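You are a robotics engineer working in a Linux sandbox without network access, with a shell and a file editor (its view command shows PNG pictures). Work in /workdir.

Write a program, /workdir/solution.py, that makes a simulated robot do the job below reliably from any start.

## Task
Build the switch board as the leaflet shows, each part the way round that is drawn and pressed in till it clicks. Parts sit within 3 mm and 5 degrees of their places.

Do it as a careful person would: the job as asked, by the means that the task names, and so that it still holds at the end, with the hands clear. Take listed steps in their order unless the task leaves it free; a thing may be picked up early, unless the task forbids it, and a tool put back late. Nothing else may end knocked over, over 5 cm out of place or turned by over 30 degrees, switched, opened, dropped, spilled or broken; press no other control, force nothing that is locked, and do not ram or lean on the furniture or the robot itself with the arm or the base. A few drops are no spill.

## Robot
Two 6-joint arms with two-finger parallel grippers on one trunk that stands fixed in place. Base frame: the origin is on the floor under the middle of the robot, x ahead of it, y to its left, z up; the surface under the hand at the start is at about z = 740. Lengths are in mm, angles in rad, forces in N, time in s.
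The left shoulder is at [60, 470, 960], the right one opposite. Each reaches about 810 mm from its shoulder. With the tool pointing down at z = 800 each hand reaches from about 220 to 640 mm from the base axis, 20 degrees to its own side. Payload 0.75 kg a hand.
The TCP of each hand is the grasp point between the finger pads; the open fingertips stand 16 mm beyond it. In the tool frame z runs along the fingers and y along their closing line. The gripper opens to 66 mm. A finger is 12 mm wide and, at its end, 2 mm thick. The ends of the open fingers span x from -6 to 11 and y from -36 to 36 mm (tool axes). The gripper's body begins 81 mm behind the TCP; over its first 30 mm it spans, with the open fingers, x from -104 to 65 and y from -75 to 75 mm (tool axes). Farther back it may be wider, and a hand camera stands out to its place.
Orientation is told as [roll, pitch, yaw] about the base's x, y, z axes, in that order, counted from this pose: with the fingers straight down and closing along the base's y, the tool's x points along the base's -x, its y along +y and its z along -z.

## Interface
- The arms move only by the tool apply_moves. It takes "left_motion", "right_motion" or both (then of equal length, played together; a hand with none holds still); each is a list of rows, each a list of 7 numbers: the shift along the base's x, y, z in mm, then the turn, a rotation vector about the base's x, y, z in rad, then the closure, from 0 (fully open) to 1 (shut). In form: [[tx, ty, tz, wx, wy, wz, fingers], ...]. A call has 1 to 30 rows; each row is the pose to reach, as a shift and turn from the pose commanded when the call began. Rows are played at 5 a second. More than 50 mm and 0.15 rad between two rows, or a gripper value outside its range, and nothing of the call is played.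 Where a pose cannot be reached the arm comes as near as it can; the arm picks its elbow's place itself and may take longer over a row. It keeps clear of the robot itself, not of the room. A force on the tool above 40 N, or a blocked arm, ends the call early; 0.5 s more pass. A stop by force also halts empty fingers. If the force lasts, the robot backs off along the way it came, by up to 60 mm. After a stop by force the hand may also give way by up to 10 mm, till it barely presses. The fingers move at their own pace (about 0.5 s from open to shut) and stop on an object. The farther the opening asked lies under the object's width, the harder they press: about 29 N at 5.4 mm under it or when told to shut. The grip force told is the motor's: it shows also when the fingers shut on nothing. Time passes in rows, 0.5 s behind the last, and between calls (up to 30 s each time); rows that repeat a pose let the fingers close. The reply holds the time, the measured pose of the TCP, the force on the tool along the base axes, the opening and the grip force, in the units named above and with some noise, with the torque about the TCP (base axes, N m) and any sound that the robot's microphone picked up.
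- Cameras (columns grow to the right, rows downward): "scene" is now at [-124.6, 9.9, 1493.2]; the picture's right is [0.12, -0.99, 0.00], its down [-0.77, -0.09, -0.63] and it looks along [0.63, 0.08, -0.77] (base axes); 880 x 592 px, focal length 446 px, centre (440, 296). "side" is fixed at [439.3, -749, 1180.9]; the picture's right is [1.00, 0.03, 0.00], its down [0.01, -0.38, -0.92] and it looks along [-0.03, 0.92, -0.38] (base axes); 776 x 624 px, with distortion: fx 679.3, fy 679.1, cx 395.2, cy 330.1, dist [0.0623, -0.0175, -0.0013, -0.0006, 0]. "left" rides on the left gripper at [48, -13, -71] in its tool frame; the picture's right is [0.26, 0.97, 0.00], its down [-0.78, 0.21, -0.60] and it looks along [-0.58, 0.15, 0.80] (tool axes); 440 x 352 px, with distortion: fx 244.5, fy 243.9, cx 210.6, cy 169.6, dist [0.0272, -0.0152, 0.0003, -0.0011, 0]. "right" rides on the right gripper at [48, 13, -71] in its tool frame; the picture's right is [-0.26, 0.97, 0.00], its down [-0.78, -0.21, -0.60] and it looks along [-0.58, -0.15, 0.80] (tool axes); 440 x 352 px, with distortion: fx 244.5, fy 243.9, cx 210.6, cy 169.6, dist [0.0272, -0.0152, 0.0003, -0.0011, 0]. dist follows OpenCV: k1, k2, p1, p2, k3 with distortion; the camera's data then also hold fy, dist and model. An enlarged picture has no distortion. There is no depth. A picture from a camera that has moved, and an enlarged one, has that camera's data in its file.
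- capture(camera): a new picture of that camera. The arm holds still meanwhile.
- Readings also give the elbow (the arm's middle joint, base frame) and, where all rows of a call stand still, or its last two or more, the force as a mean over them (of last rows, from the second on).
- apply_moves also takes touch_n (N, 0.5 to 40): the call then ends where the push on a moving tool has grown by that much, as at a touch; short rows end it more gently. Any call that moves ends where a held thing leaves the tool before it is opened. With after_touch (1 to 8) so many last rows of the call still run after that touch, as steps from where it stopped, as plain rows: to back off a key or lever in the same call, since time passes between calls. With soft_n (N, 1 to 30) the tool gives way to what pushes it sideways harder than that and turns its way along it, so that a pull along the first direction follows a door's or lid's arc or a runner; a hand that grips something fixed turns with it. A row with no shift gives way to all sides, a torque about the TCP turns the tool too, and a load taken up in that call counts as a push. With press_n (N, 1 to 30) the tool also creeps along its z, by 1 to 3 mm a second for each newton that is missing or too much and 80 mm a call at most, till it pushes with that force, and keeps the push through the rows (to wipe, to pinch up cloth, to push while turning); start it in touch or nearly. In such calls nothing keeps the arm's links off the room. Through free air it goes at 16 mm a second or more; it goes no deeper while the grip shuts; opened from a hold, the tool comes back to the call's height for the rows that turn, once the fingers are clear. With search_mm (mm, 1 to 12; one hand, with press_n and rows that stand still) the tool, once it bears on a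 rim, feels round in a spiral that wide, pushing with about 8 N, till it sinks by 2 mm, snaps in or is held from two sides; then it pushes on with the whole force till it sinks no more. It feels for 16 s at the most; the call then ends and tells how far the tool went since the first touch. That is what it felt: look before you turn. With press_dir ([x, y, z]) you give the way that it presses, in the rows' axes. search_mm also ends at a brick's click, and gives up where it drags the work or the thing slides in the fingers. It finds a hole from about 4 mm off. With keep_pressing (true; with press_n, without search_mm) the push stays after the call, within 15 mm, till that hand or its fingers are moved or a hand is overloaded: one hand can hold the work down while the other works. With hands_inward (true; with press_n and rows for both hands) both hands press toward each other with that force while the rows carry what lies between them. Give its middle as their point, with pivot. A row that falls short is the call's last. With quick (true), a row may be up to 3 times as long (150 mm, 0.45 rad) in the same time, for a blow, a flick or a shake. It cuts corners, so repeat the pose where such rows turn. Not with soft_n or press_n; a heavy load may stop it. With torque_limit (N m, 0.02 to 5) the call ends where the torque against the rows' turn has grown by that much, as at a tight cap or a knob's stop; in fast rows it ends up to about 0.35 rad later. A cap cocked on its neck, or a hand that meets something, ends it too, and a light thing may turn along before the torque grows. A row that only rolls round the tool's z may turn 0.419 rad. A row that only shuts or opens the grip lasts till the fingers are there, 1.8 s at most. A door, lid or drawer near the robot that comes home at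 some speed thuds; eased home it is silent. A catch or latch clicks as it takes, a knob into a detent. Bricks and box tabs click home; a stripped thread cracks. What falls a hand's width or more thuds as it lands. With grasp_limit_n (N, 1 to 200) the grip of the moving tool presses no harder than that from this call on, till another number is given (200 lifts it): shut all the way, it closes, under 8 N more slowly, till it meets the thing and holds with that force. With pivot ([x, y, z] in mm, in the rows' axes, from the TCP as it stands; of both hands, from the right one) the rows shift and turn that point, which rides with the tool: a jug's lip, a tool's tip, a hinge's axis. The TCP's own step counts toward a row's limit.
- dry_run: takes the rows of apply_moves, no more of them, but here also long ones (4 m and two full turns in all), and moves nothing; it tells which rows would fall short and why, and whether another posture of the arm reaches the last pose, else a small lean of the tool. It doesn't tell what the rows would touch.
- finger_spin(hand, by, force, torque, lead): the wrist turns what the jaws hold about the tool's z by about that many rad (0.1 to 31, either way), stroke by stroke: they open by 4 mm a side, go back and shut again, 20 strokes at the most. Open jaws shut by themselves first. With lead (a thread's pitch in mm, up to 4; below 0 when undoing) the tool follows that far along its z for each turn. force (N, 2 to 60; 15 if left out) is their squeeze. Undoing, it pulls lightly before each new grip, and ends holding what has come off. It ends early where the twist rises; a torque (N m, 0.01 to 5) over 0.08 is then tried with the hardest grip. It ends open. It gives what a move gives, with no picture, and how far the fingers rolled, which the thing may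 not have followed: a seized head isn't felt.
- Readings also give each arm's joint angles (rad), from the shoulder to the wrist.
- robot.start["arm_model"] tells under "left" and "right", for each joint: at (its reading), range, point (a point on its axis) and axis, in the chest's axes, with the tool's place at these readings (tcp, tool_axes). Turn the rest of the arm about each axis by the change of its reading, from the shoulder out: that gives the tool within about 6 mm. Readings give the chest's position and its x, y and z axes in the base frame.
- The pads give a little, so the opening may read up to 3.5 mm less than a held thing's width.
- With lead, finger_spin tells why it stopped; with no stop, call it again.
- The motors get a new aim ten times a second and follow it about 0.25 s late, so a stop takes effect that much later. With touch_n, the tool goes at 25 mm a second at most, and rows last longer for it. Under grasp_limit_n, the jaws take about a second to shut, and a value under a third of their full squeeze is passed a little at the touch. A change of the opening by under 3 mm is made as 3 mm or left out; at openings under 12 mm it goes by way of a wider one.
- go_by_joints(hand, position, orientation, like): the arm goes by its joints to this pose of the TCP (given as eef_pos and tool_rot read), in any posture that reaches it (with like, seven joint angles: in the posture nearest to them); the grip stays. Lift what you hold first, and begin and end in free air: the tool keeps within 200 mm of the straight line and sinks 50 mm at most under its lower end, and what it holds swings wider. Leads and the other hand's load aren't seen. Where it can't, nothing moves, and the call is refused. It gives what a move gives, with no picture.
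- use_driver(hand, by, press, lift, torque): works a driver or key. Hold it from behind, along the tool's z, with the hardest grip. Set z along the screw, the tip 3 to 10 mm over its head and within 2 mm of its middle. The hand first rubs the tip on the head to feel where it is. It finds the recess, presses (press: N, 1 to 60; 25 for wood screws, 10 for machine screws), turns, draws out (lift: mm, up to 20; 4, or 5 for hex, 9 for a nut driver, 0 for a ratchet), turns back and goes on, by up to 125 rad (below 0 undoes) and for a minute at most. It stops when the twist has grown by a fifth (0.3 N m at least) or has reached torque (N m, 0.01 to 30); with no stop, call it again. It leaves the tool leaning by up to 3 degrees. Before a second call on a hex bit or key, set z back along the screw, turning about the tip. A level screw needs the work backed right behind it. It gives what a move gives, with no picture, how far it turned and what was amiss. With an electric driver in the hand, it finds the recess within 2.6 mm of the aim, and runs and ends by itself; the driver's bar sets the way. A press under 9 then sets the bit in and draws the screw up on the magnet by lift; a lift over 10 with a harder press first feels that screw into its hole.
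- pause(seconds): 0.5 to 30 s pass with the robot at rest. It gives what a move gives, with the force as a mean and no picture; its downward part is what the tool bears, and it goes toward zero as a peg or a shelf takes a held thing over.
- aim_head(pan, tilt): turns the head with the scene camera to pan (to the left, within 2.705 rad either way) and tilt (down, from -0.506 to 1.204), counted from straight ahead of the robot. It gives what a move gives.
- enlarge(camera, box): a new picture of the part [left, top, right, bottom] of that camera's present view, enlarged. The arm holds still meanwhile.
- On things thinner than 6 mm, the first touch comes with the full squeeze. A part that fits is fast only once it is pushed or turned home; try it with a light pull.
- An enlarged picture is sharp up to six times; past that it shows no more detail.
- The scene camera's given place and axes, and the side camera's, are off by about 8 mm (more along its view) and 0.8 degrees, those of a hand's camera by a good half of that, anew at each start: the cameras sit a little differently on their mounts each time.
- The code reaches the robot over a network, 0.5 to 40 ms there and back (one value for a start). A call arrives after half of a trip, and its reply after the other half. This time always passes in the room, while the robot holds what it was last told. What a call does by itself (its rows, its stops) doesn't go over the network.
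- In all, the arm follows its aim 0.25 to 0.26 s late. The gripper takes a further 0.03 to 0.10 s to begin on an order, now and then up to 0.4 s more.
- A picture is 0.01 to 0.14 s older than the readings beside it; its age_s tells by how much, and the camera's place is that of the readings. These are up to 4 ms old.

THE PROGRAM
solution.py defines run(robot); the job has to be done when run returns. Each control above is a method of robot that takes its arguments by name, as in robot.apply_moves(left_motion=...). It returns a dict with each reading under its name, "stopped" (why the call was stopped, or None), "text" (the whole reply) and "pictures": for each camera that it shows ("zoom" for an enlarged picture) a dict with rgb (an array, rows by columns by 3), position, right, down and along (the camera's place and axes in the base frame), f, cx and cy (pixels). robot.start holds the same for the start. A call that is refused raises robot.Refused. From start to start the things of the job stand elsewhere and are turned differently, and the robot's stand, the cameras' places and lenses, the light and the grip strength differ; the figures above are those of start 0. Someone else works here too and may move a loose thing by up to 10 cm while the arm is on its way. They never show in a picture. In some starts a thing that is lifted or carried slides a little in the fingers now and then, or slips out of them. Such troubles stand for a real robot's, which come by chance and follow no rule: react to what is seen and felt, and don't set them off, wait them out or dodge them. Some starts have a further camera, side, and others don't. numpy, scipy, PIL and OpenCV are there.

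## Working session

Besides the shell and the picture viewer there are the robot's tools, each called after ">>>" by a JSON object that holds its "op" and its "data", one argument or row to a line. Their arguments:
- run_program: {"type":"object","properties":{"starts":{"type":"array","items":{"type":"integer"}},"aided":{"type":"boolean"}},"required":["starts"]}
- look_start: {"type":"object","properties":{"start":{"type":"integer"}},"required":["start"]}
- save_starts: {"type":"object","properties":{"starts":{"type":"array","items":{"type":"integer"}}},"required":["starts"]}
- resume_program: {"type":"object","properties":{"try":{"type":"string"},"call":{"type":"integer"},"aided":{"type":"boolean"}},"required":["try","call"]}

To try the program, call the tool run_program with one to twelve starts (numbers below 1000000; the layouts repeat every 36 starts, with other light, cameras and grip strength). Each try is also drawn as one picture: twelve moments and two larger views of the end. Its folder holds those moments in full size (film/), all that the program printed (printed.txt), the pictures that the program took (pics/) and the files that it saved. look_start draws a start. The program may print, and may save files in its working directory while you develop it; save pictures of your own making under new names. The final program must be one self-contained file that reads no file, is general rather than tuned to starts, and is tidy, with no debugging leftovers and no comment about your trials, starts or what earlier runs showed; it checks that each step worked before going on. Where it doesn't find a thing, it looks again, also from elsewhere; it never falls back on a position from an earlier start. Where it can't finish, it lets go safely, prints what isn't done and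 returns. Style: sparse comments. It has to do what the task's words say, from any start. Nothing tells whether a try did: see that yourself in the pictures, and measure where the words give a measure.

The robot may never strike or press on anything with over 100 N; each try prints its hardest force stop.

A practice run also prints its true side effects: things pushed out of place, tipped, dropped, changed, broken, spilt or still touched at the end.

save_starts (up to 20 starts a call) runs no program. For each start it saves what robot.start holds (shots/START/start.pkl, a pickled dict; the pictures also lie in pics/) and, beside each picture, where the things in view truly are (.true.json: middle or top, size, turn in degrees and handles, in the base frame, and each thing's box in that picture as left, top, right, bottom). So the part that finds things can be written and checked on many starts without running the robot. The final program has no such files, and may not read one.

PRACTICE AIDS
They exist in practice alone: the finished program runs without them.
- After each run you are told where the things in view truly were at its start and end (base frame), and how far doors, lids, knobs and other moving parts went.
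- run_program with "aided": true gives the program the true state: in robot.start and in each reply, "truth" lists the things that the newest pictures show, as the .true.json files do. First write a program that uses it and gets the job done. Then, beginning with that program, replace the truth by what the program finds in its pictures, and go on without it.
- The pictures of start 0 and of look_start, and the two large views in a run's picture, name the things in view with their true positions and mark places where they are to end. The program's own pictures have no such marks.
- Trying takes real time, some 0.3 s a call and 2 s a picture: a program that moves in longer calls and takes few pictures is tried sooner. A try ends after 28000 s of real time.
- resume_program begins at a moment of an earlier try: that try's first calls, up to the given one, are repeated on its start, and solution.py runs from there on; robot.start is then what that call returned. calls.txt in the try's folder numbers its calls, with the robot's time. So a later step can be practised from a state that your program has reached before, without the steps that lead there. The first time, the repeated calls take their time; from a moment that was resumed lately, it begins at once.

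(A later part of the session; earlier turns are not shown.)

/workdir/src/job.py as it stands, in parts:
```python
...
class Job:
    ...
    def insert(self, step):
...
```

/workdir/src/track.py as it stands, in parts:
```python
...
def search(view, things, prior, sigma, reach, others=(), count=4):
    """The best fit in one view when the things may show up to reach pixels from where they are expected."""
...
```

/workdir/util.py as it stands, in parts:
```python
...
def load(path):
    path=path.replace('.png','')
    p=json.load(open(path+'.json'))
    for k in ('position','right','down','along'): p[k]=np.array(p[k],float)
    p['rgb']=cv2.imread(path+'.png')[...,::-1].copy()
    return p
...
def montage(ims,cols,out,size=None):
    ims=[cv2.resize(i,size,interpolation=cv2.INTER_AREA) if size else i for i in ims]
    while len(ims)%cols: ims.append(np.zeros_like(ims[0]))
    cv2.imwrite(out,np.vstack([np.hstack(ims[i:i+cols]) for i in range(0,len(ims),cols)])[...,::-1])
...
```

View /workdir/tmp/m.png

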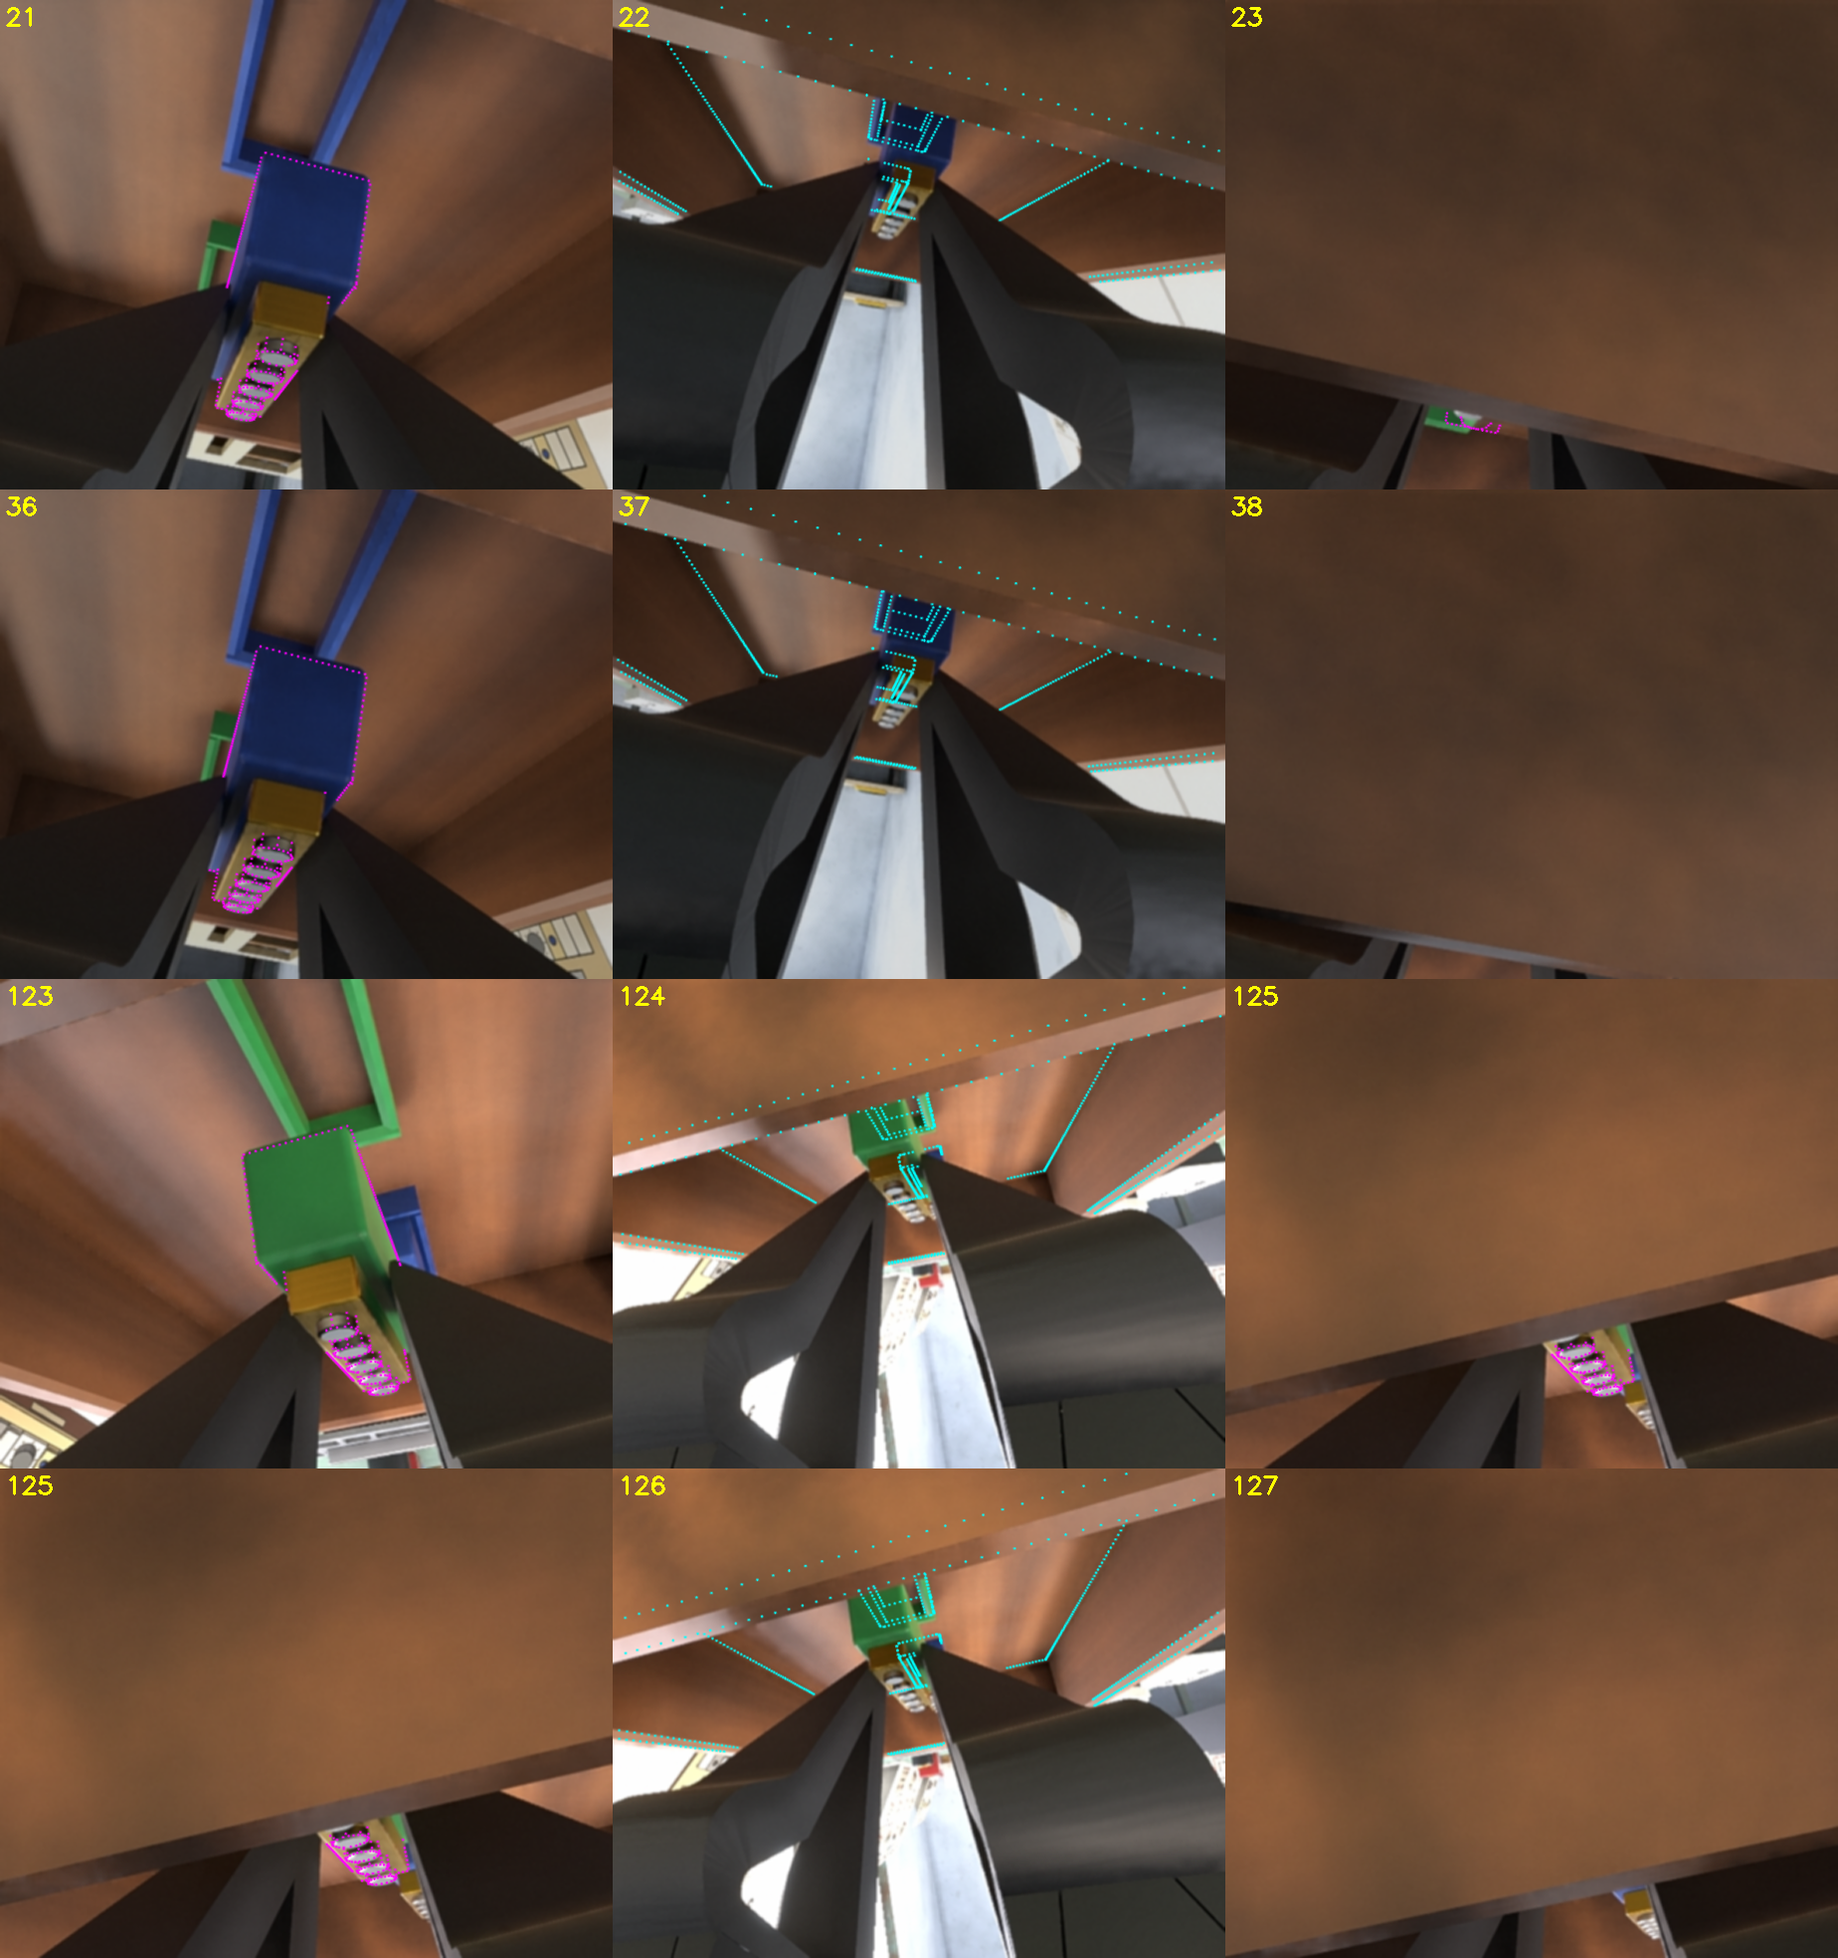

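```bash
cd /workdir && grep -v -E "^   sink|^ *$" runs/019_start7/printed.txt | cut -c1-130 | sed -n '2,92p' | tr -s ' '; echo; grep -v -E "^   sink|^ *$" runs/019_start3/printed.txt | cut -c1-130 | sed -n '18,125p' | tr -s ' ' | grep -v "push [0-9]* .*\] \["
```

```text
survey: missing [] box [ 511. -272.]
camera left 0.64
locate left 0.74 965 80 [ 8.8 -8.3 -2.5] [0.9 1.2 0.1]
locate left 0.53 1289 18 [ 0.7 -0.7 0.5] [ 0.2 -0.1 0. ]
locate left 0.62 970 16 [-0.6 -0.4 -0.5] [-0.3 -0.6 0.1]
camera right 0.5
locate right 0.51 1112 80 [ 6.6 -10.8 -0.7] [ 0.6 -1.3 1.8]
locate right 0.49 1262 20 [-1.2 0.5 -1.1] [-0. -0.1 -0.1]
locate right 0.47 1043 16 [-1.6 1.5 0.9] [-0.5 -0.3 -0.1]
CARRY neutral link right cost 0.08 w 14 tilt 15 tip [ 0. 0. 10.] spare 270,108 FINAL t 89.2
locate right 0.39 414 12 [ 0.7 -1.4 -0.1] [-0. -1. 0.3]
 fit neutral link 0.44 [ 0.1 -1.9 -0.5 -0.7 -0.5 0.1]
 at grip [ 0.6 0.3 0.3 -0. -0. -0.2]
 opening 12.9 of 14.0
locate right 0.48 750 12 [0.2 0.3 2.4] [ 0.2 1.2 -0.1]
 held 0.55 [-0.2 0. 0.2 -0.2 -0.3 0.2] open 12.9
 board 0.47 417 [-0.8 -0.2 -0.4 -0.3 0.6 0.1]
 push 2.5 [-1.5 -0.2 7.9 0.4 -0.9 -0.1]
 push 4.5 [-1.4 -0.2 7.8 0.3 -0.9 -0.2]
 push 0 [-1.4 -0.3 7.8 0.3 -0.9 -0.2]
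 held 0.46 [-0.1 0. -0. 0. -0.4 0.2] open 12.9
 there (0, 0) [-1.5 -0.2 8.2 0.2 -0.6 -0.3] low 1.5 False
 board 0.44 414 [-1.1 -0.5 -0.4 -0.3 0.6 0.2]
 push 2.5 [-0.3 -0.5 9.2 -0.9 1.8 0.2]
 push 4.5 [ 0.8 0.7 7.5 -0.7 1.6 0.2]
 push 0 [ 1.4 1.3 7.1 -0.6 1.4 0.2]
 held 0.46 [-0. -0.1 -0.1 0.2 -0.3 0. ] open 12.9
 there (0, 0) [ 0.9 1.5 7.5 -0.6 1.6 0.3] low 1.5 False
 board 0.49 462 [-0. -0.2 -0.4 0. 0.7 0.3]
 push 2.5 [-1.8 -1.9 8.9 -0.6 0.9 -0.2]
 push 4.5 [-1.7 -2. 8.9 -0.6 0.8 -0.3]
 push 0 [-2. -2.8 8.8 -0.7 0.7 -0.4]
 held 0.51 [-0.1 -0. 0.1 0. -0.4 0.2] open 12.9
 there (1.3, 0) [-2.2 -2.6 8.9 -0.8 0.5 -0.6] low 1.5 False
 board 0.48 439 [-0.5 -0.6 -0.6 -0.1 0.7 0.3]
 push 2.5 [ 0.6 1.7 7.7 -0.6 2.1 -0. ]
 push 4.5 [ 0.4 1.7 5.9 -0.5 2.3 0.4]
 push 0 [-0.5 1.5 5.6 -0.5 2.5 0.4]
 held 0.46 [-0.1 -0. 0. 0.1 -0.4 0.3] open 12.9
 there (-1.3, 0) [-0.9 1.7 6. -0.5 2.7 0.3] low 1.5 False
 board 0.5 448 [-0.2 0. -0.2 -0.1 0.7 0.4]
 push 2.5 [ 0.6 0.6 5.2 -0.7 1.1 -0.3]
 push 4.5 [-0.5 0.9 3.3 -0.4 0.7 -0.6]
 push 0 [-0.7 0.7 3.3 -0.4 0.7 -0.7]
 held 0.42 [ 0.1 -0.1 -0.2 0.3 -0.3 -0. ] open 12.9
 there (0, 1.3) [-1.1 1. 4. -0.4 1. -0.5] low 1.5 False
 press right tilt 0 spare 86
locate right 0.35 606 11 [-0.1 1.3 0.7] [-0. 0.1 -0.1]
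 fit neutral link 0.64 [-0.3 0.8 1.2 0.2 0. -0. ]
 push 4 [-0.1 -0.3 1.1 0. -0. -0.1] [-14. -7.2 6.1]
 push 8 [-0.1 -0.8 1. 0. 0. -0.5] [-0.4 0.3 10.9]
 push 12 [ 0. -0.7 0.8 0. -0.1 -0.3] [ 7.9 4.3 16.7]
 heard: snap
 push 15 [ 0.2 -0.6 -0.1 -0.1 -0.2 -0.1] [ 7.9 4.9 16.6]
STEP earth link [ 0. -45.]
CARRY earth link right cost 0.04 w 14 tilt 15 tip [ 0. 0. 10.] spare 149,99 FINAL t 221.8
locate right 0.59 821 13 [-0.9 2. 0.7] [0.4 0.6 0.1]
 fit earth link 0.49 [-0.2 0. 0.4 -0.1 1. -0.6]
 at grip [ 0.9 1.5 1.6 0.2 -0.3 -0.1]
 opening 12.9 of 14.0
locate right 0.39 646 11 [0.8 0.6 0.5] [ 0.4 0.8 -0.1]
 held 0.43 [ 0.2 0.5 -0.1 -3.8 -0.3 0.3] open 12.9
 board 0.29 411 [-0.5 -0.1 -0.1 -1.3 1.1 0.3]
 push 2.5 [-0.5 -0.6 3.6 1. -1.3 -0.4]
 push 4.5 [-0.7 -0.6 3.1 1.1 -1.1 -0.3]
 push 0 [-0.9 -0.6 3.2 1.4 -0.9 -0.1]
 held 0.45 [-0.2 0. 0.2 -0.2 -0.1 0.2] open 12.9
 there (0, 0) [-1.1 -0.3 3.2 1.5 -0.7 -0.2] low 1.6 False
 press right tilt 0 spare 123
locate right 0.32 569 10 [ 1. -0.3 -0.1] [0.1 1.5 0.1]
 fit earth link 0.57 [-4. -0.4 3.4 1.7 10.1 0.1]
CARRY earth link right cost 0.05 w 14 tilt 15 tip [ 0. 0. 10.] spare 128,101 FINAL t 268.0
locate right 0.37 936 10 [0.3 0.7 1.5] [ 0.4 0.4 -0. ]
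 fit earth link 0.46 [ 4. 0.9 -2. -0.7 -9.5 -0.6]
 at grip [-1.4 -0.2 -0.5 -0.3 0.1 -0. ]
 opening 12.9 of 14.0
locate right 0.39 627 10 [0.4 0.1 0.1] [0.1 0.6 0.1]
 held 0.44 [ 0.5 -0.2 -0.4 0.2 -0.1 -0.5] open 12.9
 board 0.31 407 [-0.2 0.1 0.2 -0. 0.7 0. ]
 push 2.5 [-0.9 -0.5 2.9 0. -0.6 -0.1]
 push 4.5 [-1. -0.5 2.6 0.1 -0.5 -0. ]
 push 0 [-1.1 -0.8 2.6 0.1 -0.7 -0.1]
 held 0.42 [ 0.4 -0.2 -0.5 -0.2 -0.3 -0.1] open 12.9
 there (0, 0) [-1.8 -0.6 3. 0.4 -0.3 -0.4] low 1.5 False
 press right tilt 0 spare 125
locate right 0.31 582 10 [ 0.1 -0.9 -0.5] [-0.1 1. 0.2]
 fit earth link 0.45 [-0.1 -0.4 -0.2 -0.1 -0.2 -0.1]
 push 4 [ 0.1 0.4 1.2 -0. 0. 0.2] [-12.8 -4.8 6.6]
 push 8 [ 0.4 0.3 0.7 -0. -0.1 0.2] [ 0.4 0.4 14.1]
 push 12 [ 0.3 0.2 0.8 -0. -0.1 0.2] [ 6.3 2.4 17.4]
 heard: snap

 set down [ 0.1 -0.2 0.7 -0.3 -0.2 -0.1]
CARRY neutral link left cost 0.17 w 14 tilt 30 tip [ 0. 0. 11.] spare 87,40 FINAL t 127.4
locate left 0.54 661 18 [1.6 1.1 0.2] [ 0. -0.2 0.1]
 fit neutral link 0.66 [-0. -1.6 -0.3 0.1 0.6 -0.3]
 at grip [ 0.4 0.5 -0.5 0.1 -0.2 0.3]
 opening 12.8 of 14.0
locate left 0.48 353 12 [ 0.3 -1.3 1.4] [0.1 1. 0.2]
 held 0.49 [-0.1 0. -0.1 -0. 0.1 0.1] open 12.8
 board 0.42 319 [-0.4 -0.5 0.3 0.2 -0. -0.1]
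 push 2.5 [-0.4 0. 3.8 -0.3 -0.5 -0. ]
 push 4.5 [-0.4 -0. 2.9 -0.3 -0.6 -0.2]
 push 0 [-0.9 0.3 3.2 -0.2 -0.5 -0. ]
 held 0.48 [-0.4 0. 0.2 -0.1 0.1 0.1] open 12.8
 there (0, 0) [-1.3 0.4 3.2 -0.1 -0.5 0.1] low 1.5 False
 press left tilt 30 spare 66
locate left 0.46 425 11 [-0.4 0.5 -0.2] [-0. 0.2 0.1]
 fit neutral link 0.0 [0. 0. 0. 0. 0. 0.]
SETBACK the neutral link is not where it was
survey: missing [] box [500. -7.]
CARRY neutral link left cost 0.17 w 14 tilt 30 tip [ 0. 0. 11.] spare 45,44 FINAL t 198.0
locate left 0.35 844 11 [-2.8 -1.5 0.5] [ 0.3 -0.6 1.1]
 fit neutral link 0.66 [ 1.8 -0.9 -2.3 -0.3 -0. 0.1]
 at grip [ 0.1 -1.1 -0.3 0. 0.1 -0.5]
 opening 12.8 of 14.0
locate left 0.4 340 10 [ 2.3 -0.3 0.2] [ 0. 0.6 -0.5]
 held 0.45 [-0.1 -0.2 -0.5 -0.3 -0.1 0.1] open 12.8
 board 0.42 318 [ 0.7 -0.6 -0.1 -0.1 0.5 0.4]
 push 2.5 [-1. 1.4 4.2 1.1 -0. -0.5]
 push 4.5 [-0.9 1.2 4.1 1.2 -0.1 -0.6]
 push 0 [-1.1 1.5 4. 1.2 -0.1 -0.4]
 held 0.46 [-0.7 -0.1 0.3 -0.3 0.1 -0.1] open 12.8
 there (0, 0) [-1.3 1.9 3.8 1.1 -0.2 -0.2] low 1.5 False
 press left tilt 30 spare 66
locate left 0.47 425 11 [-0. 0.8 -0.2] [0.1 0.2 0.1]
 fit neutral link 0.87 [ 0.1 2.5 1. 8.1 0.4 -0.5]
 heard: snap
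STEP earth link [ 0. -45.]
CARRY earth link left cost 1.17 w 14 tilt 0 tip [0. 0. 8.] spare 238,56 stage [292. -12.] t 277.0
locate left 0.71 856 11 [ 0.5 0.8 -1.2] [ 0.2 -0. 0. ]
 fit earth link 0.58 [ 0.2 -0.5 -0. -0.5 -1.3 -0.4]
 at grip [-0.9 0.4 0.3 -0.2 -0.4 0.3]
 opening 12.8 of 14.0
locate left 0.57 434 11 [-0. -0.4 -0.2] [-0.3 -0.1 -0.3]
 held 0.52 [-1.4 0. -0.1 -0.2 -0.4 -0.1] open 12.8
 set down [-0.4 0.6 0.7 -0.1 0. 0.2]
CARRY earth link right cost 0.13 w 14 tilt 30 tip [ 0. 0. 11.] spare 86,52 FINAL t 317.6
locate right 0.45 672 12 [ 0.3 1.3 -0.9] [-0.2 0.2 -0.6]
 fit earth link 0.55 [ 1. -0. -0. -0.2 -0.2 -1. ]
 at grip [-0.4 -1.2 -0.5 0.2 0.2 -0.1]
 opening 12.6 of 14.0
locate right 0.42 428 11 [-0.2 -3.7 -0.2] [-0.2 1.1 -0.4]
 held 0.49 [ 0.9 0.1 0.5 0.2 -0.2 0.4] open 12.6
 board 0.5 348 [-0.4 -0.6 1.2 0. -0.4 -0. ]
 push 2.5 [-0.5 1.6 1.3 0.4 -0.2 0.1]
 held 0.38 [ 0.6 0. 0.4 0.2 -0.3 0.2] open 12.6
 there (0, 0) [ 0.5 1. 1.9 0.3 -0.3 0.3] low 1.5 True
 press right tilt 30 spare 80
locate right 0.53 364 11 [-0.7 0.7 0.9] [0.4 0.1 0.7]
 fit earth link 0.45 [-0.1 2.6 5. 3.1 -3.5 -0.8]
CARRY earth link right cost 0.18 w 14 tilt 30 tip [ 0. 0. 11.] spare 40,51 FINAL t 381.2
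locate right 0.38 1036 11 [ 0.3 -0.5 -0.5] [-0.1 0.1 -0.1]
 fit earth link 0.54 [ 0.5 -1.4 -2.8 -2. 3.5 0.6]
 at grip [ 0.1 1. 0.9 0.3 -0. 0.1]
 opening 12.6 of 14.0
locate right 0.41 454 10 [ 0.1 -0.8 -0. ] [-0.1 0. 0.1]
 held 0.42 [ 1. 0.2 0.7 0.3 -0.2 0.4] open 12.6
 board 0.4 301 [-0.3 0.1 0.3 0.1 0. -0.2]
 push 2.5 [ 1. -0.7 6.5 0.4 -0.8 0.2]
 push 4.5 [ 1.8 -1. 5.8 0.3 -1. 0.2]
 push 0 [ 1.9 -1.2 5.5 0.2 -1. 0.1]
 held 0.52 [ 0.3 -0. 1.6 0.4 -2.6 0.1] open 12.6
 there (0, 0) [ 1.3 1.1 5.4 2.6 -1.1 0.3] low 1.5 False
 board 0.45 322 [-0.4 -0.2 0.9 -0.1 0.5 -0.1]
 held 0.42 [-0.1 -0. 0.1 -0. -0.1 0. ] open 12.6
 there (0, 0) [ 0.1 0.6 1.5 0.6 -0.4 0.4] low 1.5 True
 press right tilt 30 spare 80
locate right 0.52 387 11 [0.1 0.1 0. ] [0.5 0.2 0.3]
 fit earth link 0.0 [0. 0. 0. 0. 0. 0.]
SETBACK the earth link is not where it was
survey: missing [] box [500. -7.]
 press right tilt 30 spare 62
locate right 0.52 376 10 [ 0.7 -0.5 -0.5] [0.6 0.5 0.3]
 fit earth link 0.3 [ 3.4 -2.8 2.1 -5.6 -6.4 -0.1]
 press right tilt 30 spare 71
locate right 0.49 507 11 [ 0.7 -1.3 1. ] [-0.2 0.6 0.1]
 fit earth link 0.71 [-0.3 0.4 0.1 0.5 0.2 -0.4]
 heard: snap
STEP frame [0. 0.]
CARRY frame left cost 1.17 w 11 tilt 15 tip [ 0. 45. 4.] spare 152,17 FINAL t 612.1
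locate left 0.88 631 11 [ 0.3 2.2 -1.6] [ 0.3 0. -0.1]
 fit frame 0.88 [-0.9 -0.1 0.8 -0.1 0.2 0.1]
 at grip [ 0.1 0.5 0.6 0.1 -0.6 -0.2]
 opening 11.0 of 11.4
locate left 0.49 172 11 [ 1.9 -0.5 1.8] [-0.1 0.9 -0.2]
```

```bash
cd /workdir && cat > an32.py <<'E'
import sys,glob,re,numpy as np
np.set_printoptions(precision=1,suppress=True,linewidth=200)
vec=lambda l:np.array([float(x) for x in re.search(r'\[(.*?)\]',l)[1].split()])
for f in sorted(glob.glob(f'runs/{sys.argv[1]}_start*/printed.txt')):
    s=re.search(r'start(\d+)',f)[1]; S=[]
    for l in open(f):
        l=l.strip()
        if l.startswith('CARRY'): m=re.match(r'CARRY (.*) (left|right) cost (\S+) w (\S+) tilt (\S+)',l); name=f'{s} {m[1][:7]} {m[2][0]} w{m[4]} t{m[5]}'
        if l.startswith('board'): b=vec(l); S=[]
        if l.startswith('sink') and 'inf' not in l: S.append(vec(l))
        if l.startswith('there') and (len(sys.argv)<3 or sys.argv[2] in m[1]):
            S=np.array(S); k=np.argmax(S[:,2]<max(1.5,S[-1,2]+.5)); print(name,'board',b[:3],'before',S[max(k-1,0)],'at',S[k],'end',S[-1],'there',vec(l))
E
python an32.py 019 link | grep -v "t40" | tr -s ' '; python - <<'E'
import glob,os,re
for s in (22,28):
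    fs=sorted(glob.glob(f'/workdir/runs/019_start{s}/pics/*.png'),key=os.path.getmtime); t0=os.path.getmtime(fs[0])
    print(s,len(fs),[round((os.path.getmtime(f)-t0)/60) for f in fs[::20]])
E
```

```text
0 neutral l w14 t15 board [-0.1 0.1 -0.6] before [-1.2 0.3 2.7] at [0. 0.4 0.2] end [ 1.5 -0.5 -3.5] there [-1.8 0.6 3.1 0.3 -0.2 -0.2]
0 earth l l w14 t30 board [-0.5 2.5 -2.2] before [ 0.6 -0.3 5.6] at [ 0.1 -0.1 3.7] end [ 0.6 -0.4 3.6] there [-2. 2.1 10.7 0.1 0.2 0.2]
0 earth l l w14 t30 board [-1.1 1.6 -0.9] before [ 0.7 -0.6 6.6] at [-0.5 0.5 3.2] end [ 1.4 -0.5 3.7] there [ 0.7 -2.5 4. 0.9 0.7 -0.2]
23 neutral l w14 t0 board [ 0.8 0.1 -1.3] before [0.2 0.1 1.5] at [-0.1 0. 0. ] end [ 0.3 -0.4 -3.4] there [1.1 0. 3.2 0.4 1. 0.2]
23 earth l l w14 t15 board [-0.5 0.6 -0.4] before [-1.6 0.3 1.9] at [ 0.7 -0.5 0.4] end [ 1.1 -0.5 -3.7] there [-1.2 1.4 2.4 -0.5 -0.8 -0. ]
24 earth l l w52 t-30 board [-0.2 -1.3 0.2] before [0. 0.1 2.9] at [-0.1 -0. 0.7] end [-1.1 -0.2 -5. ] there [ 0.6 0.8 1.9 0.4 -0.3 -1.2]
25 neutral l w14 t15 board [-0.2 0.7 -1.3] before [-1.2 1.1 2.2] at [-0.3 0.2 1. ] end [-0.2 0.2 -2.7] there [ 0.3 0.3 3.6 -0. -1.3 0.1]
25 earth l l w14 t-30 board [-0.1 -0.2 0.7] before [-0.3 -0.4 2.1] at [-0.8 0.5 -1.1] end [-0.2 -0.3 -4.7] there [-0.2 -0.1 2.8 0.4 0.7 -0.3]
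27 neutral l w14 t15 board [-0.4 -1. 0.4] before [0.3 0.2 4.6] at [-0.3 -0.5 1.2] end [ 0.3 -0.7 -4.1] there [-1.1 1.5 2.3 0.5 0.4 -0.3]
27 earth l l w14 t30 board [-0.1 -0.1 -0.3] before [ 0.1 -0.3 3.9] at [ 0.5 -0.7 2.4] end [2.3 1. 2. ] there [-3. -0.2 7.7 0.4 -0.4 0.5]
27 earth l l w14 t30 board [-0.2 0.6 -0.8] before [ 0.4 -1. 2.3] at [ 0.4 -0.7 1.3] end [ 0.2 -0.5 0.6] there [ 0.6 -0.4 4. 0.9 0.8 -0.5]
3 neutral l w14 t30 board [-0.4 -0.5 0.3] before [ 0.3 -0.3 1.5] at [ 0.6 -0.5 0.8] end [ 1. -0.8 0.8] there [-1.3 0.4 3.2 -0.1 -0.5 0.1]
3 neutral l w14 t30 board [ 0.7 -0.6 -0.1] before [-0.9 0.1 2.3] at [-0.9 -0. -0.4] end [ 1. -1.2 -2.5] there [-1.3 1.9 3.8 1.1 -0.2 -0.2]
3 earth l r w14 t30 board [-0.4 -0.6 1.2] before [0.6 0.4 1.7] at [ 0.7 -0.4 -0.8] end [ 1.1 -0.5 -1. ] there [ 0.5 1. 1.9 0.3 -0.3 0.3]
3 earth l r w14 t30 board [-0.3 0.1 0.3] before [-0.3 -0.4 2.7] at [-0.6 -0.5 1.4] end [ 1. -0.7 -0.2] there [ 1.3 1.1 5.4 2.6 -1.1 0.3]
3 earth l r w14 t30 board [-0.4 -0.2 0.9] before [ 0.4 -0.1 3.5] at [0.7 0.2 0.8] end [ 1.1 -0.3 -5.5] there [ 0.1 0.6 1.5 0.6 -0.4 0.4]
7 neutral r w14 t15 board [-0.8 -0.2 -0.4] before [-0. 0.3 3.7] at [-0.1 -0.9 1.3] end [1.2 0.2 1.2] there [-1.5 -0.2 8.2 0.2 -0.6 -0.3]
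7 neutral r w14 t15 board [-1.1 -0.5 -0.4] before [-0.6 -0.4 3.9] at [-0. 0.7 2.9] end [0.1 0.7 2.6] there [ 0.9 1.5 7.5 -0.6 1.6 0.3]
7 neutral r w14 t15 board [-0. -0.2 -0.4] before [-1.1 -0.6 4.6] at [-0.6 -0.4 2.4] end [1. 0.3 2.2] there [-2.2 -2.6 8.9 -0.8 0.5 -0.6]
7 neutral r w14 t15 board [-0.5 -0.6 -0.6] before [0.8 0.4 5.1] at [-0.3 -0.4 3.3] end [ 0.3 -0.1 2.9] there [-0.9 1.7 6. -0.5 2.7 0.3]
7 neutral r w14 t15 board [-0.2 0. -0.2] before [ 0.4 -0.1 1.8] at [ 0.6 -0.1 1.3] end [ 0.9 -0.4 0.6] there [-1.1 1. 4. -0.4 1. -0.5]
7 earth l r w14 t15 board [-0.5 -0.1 -0.1] before [-0. -0. 2.4] at [ 0.4 -0. 1.1] end [ 0.2 0.2 -2.5] there [-1.1 -0.3 3.2 1.5 -0.7 -0.2]
7 earth l r w14 t15 board [-0.2 0.1 0.2] before [-0.4 -0.2 1.6] at [-0.5 -0.1 -0.3] end [ 0.6 0.5 -3.6] there [-1.8 -0.6 3. 0.4 -0.3 -0.4]
22 286 [0, 0, 0, 0, 0, 0, 0, 0, 0, 0, 0, 0, 0, 0, 0]
28 205 [0, 0, 0, 0, 0, 0, 0, 0, 0, 0, 0]
```

```bash
cd /workdir && ls runs/019_start0/pics | grep png | tr '\n' ' ' | cut -c1-900; python - <<'E'
import sys; sys.path.insert(0,'/workdir')
from util import *
import glob,cv2
def zs(s): return sorted(glob.glob(f'/workdir/runs/019_start{s}/pics/*_zoom.png'),key=lambda f:int(f.split('/')[-1].split('_')[0]))
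a=zs(0); b=zs(7)
ims=[load(f)['rgb'] for f in a[25:33]+b[33:41]]
montage(ims,4,'/workdir/tmp/m.png')
E
```

```text
000_left.png 000_right.png 000_scene.png 000_side.png 005_scene.png 006_zoom.png 007_zoom.png 008_zoom.png 009_zoom.png 010_zoom.png 011_zoom.png 012_zoom.png 013_zoom.png 016_zoom.png 017_zoom.png 019_zoom.png 022_zoom.png 027_zoom.png 028_zoom.png 031_zoom.png 034_zoom.png 040_zoom.png 051_zoom.png 052_zoom.png 054_zoom.png 070_zoom.png 075_zoom.png 099_zoom.png 110_zoom.png 111_zoom.png 113_zoom.png 124_zoom.png 127_zoom.png 143_zoom.png 147_zoom.png 152_scene.png 153_zoom.png 154_zoom.png 155_zoom.png 156_zoom.png 157_zoom.png 158_zoom.png 159_zoom.png 160_zoom.png Traceback (most recent call last):
  File "<stdin>", line 7, in <module>
  File "/workdir/util.py", line 23, in montage
    cv2.imwrite(out,np.vstack([np.hstack(ims[i:i+cols]) for i in range(0,len(ims),cols)])[...,::-1])
                               ~~~~~~~~~^^^^^^^^^^^^^^^
    return _nx.concatenate(arrs, 1, dtype=dtype, casting=casting)
           ~~~~~~~~~~~~~~~^^^^^^^^^^^^^^^^^^^^^^^^^^^^^^^^^^^^^^^
ValueError: all the input array dimensions except for the concatenation axis must match exactly, but along dimension 0, the array at index 0 has size 351 and the array at index 1 has size 592
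```

View /workdir/tmp/m.png

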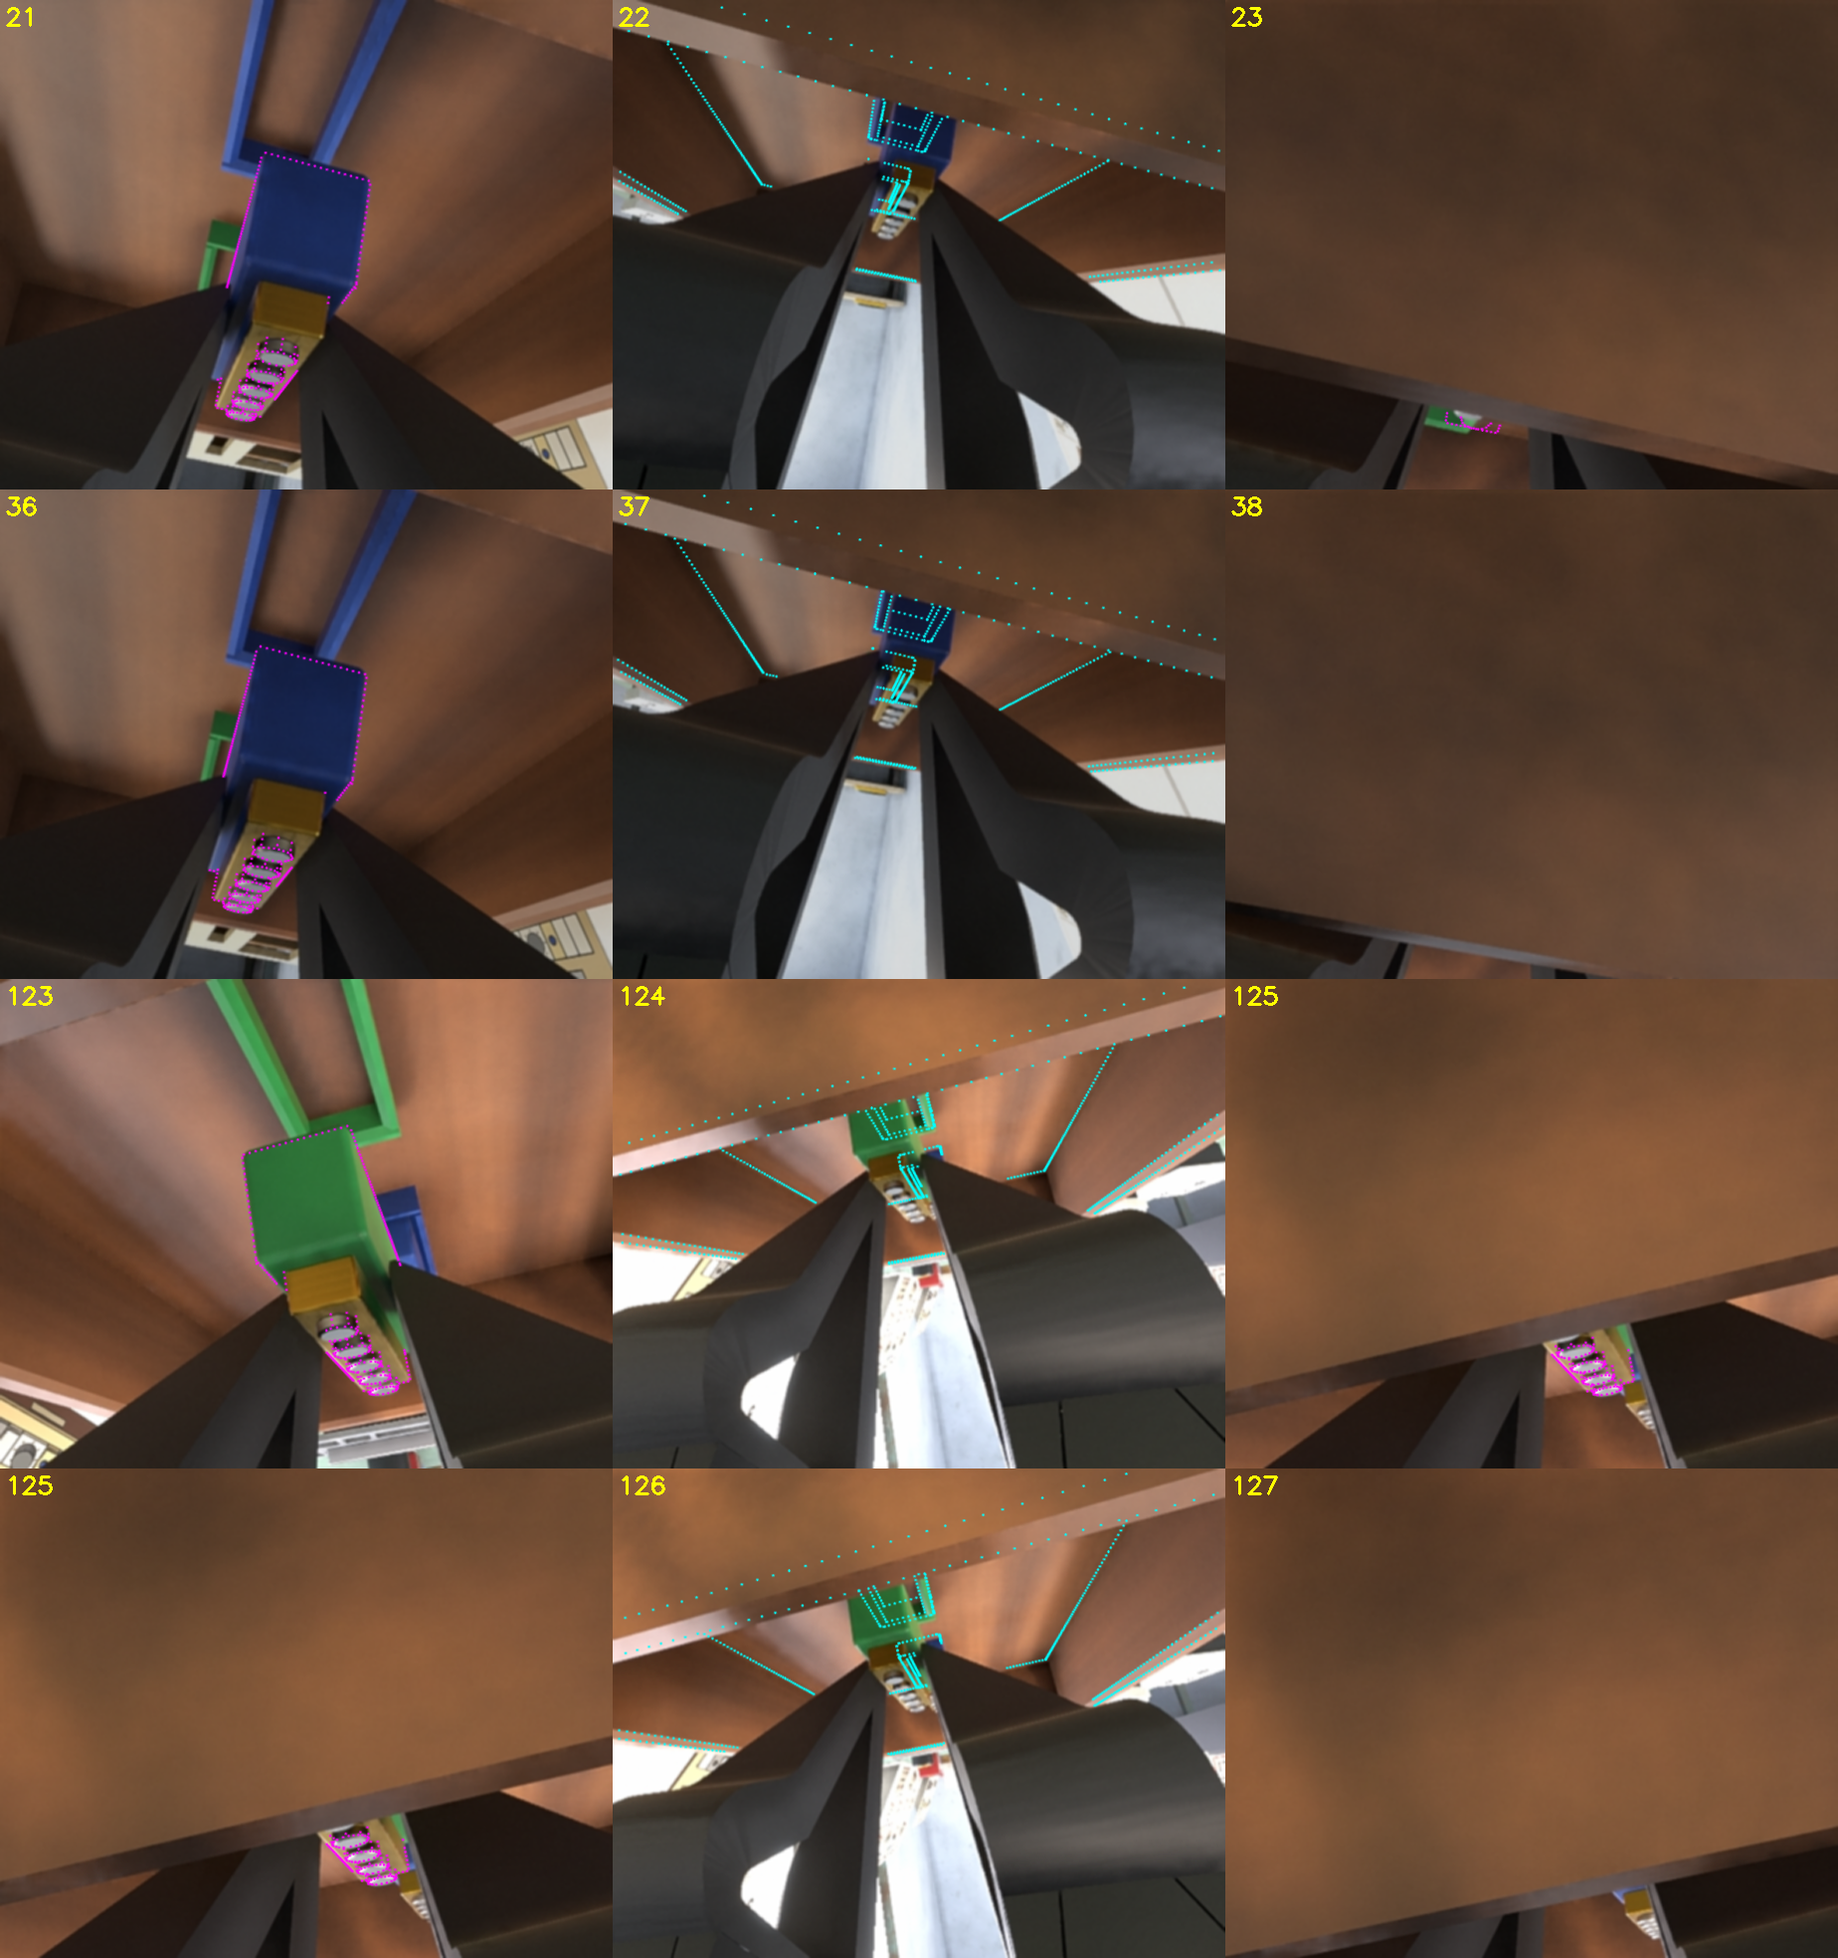

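```bash
cd /workdir && rm tmp/m.png; python - <<'E'
import sys; sys.path.insert(0,'/workdir')
from util import *
import glob,cv2
def zs(s): return sorted(glob.glob(f'/workdir/runs/019_start{s}/pics/*_zoom.png'),key=lambda f:int(f.split('/')[-1].split('_')[0]))
a=zs(0); b=zs(7)
ims=[cv2.resize(load(f)['rgb'],(440,352)) for f in [a[23],a[25],a[29]]+[b[31],b[33],b[35]]]
montage(ims,3,'/workdir/tmp/m.png')
E
```

```text
(no output)
```

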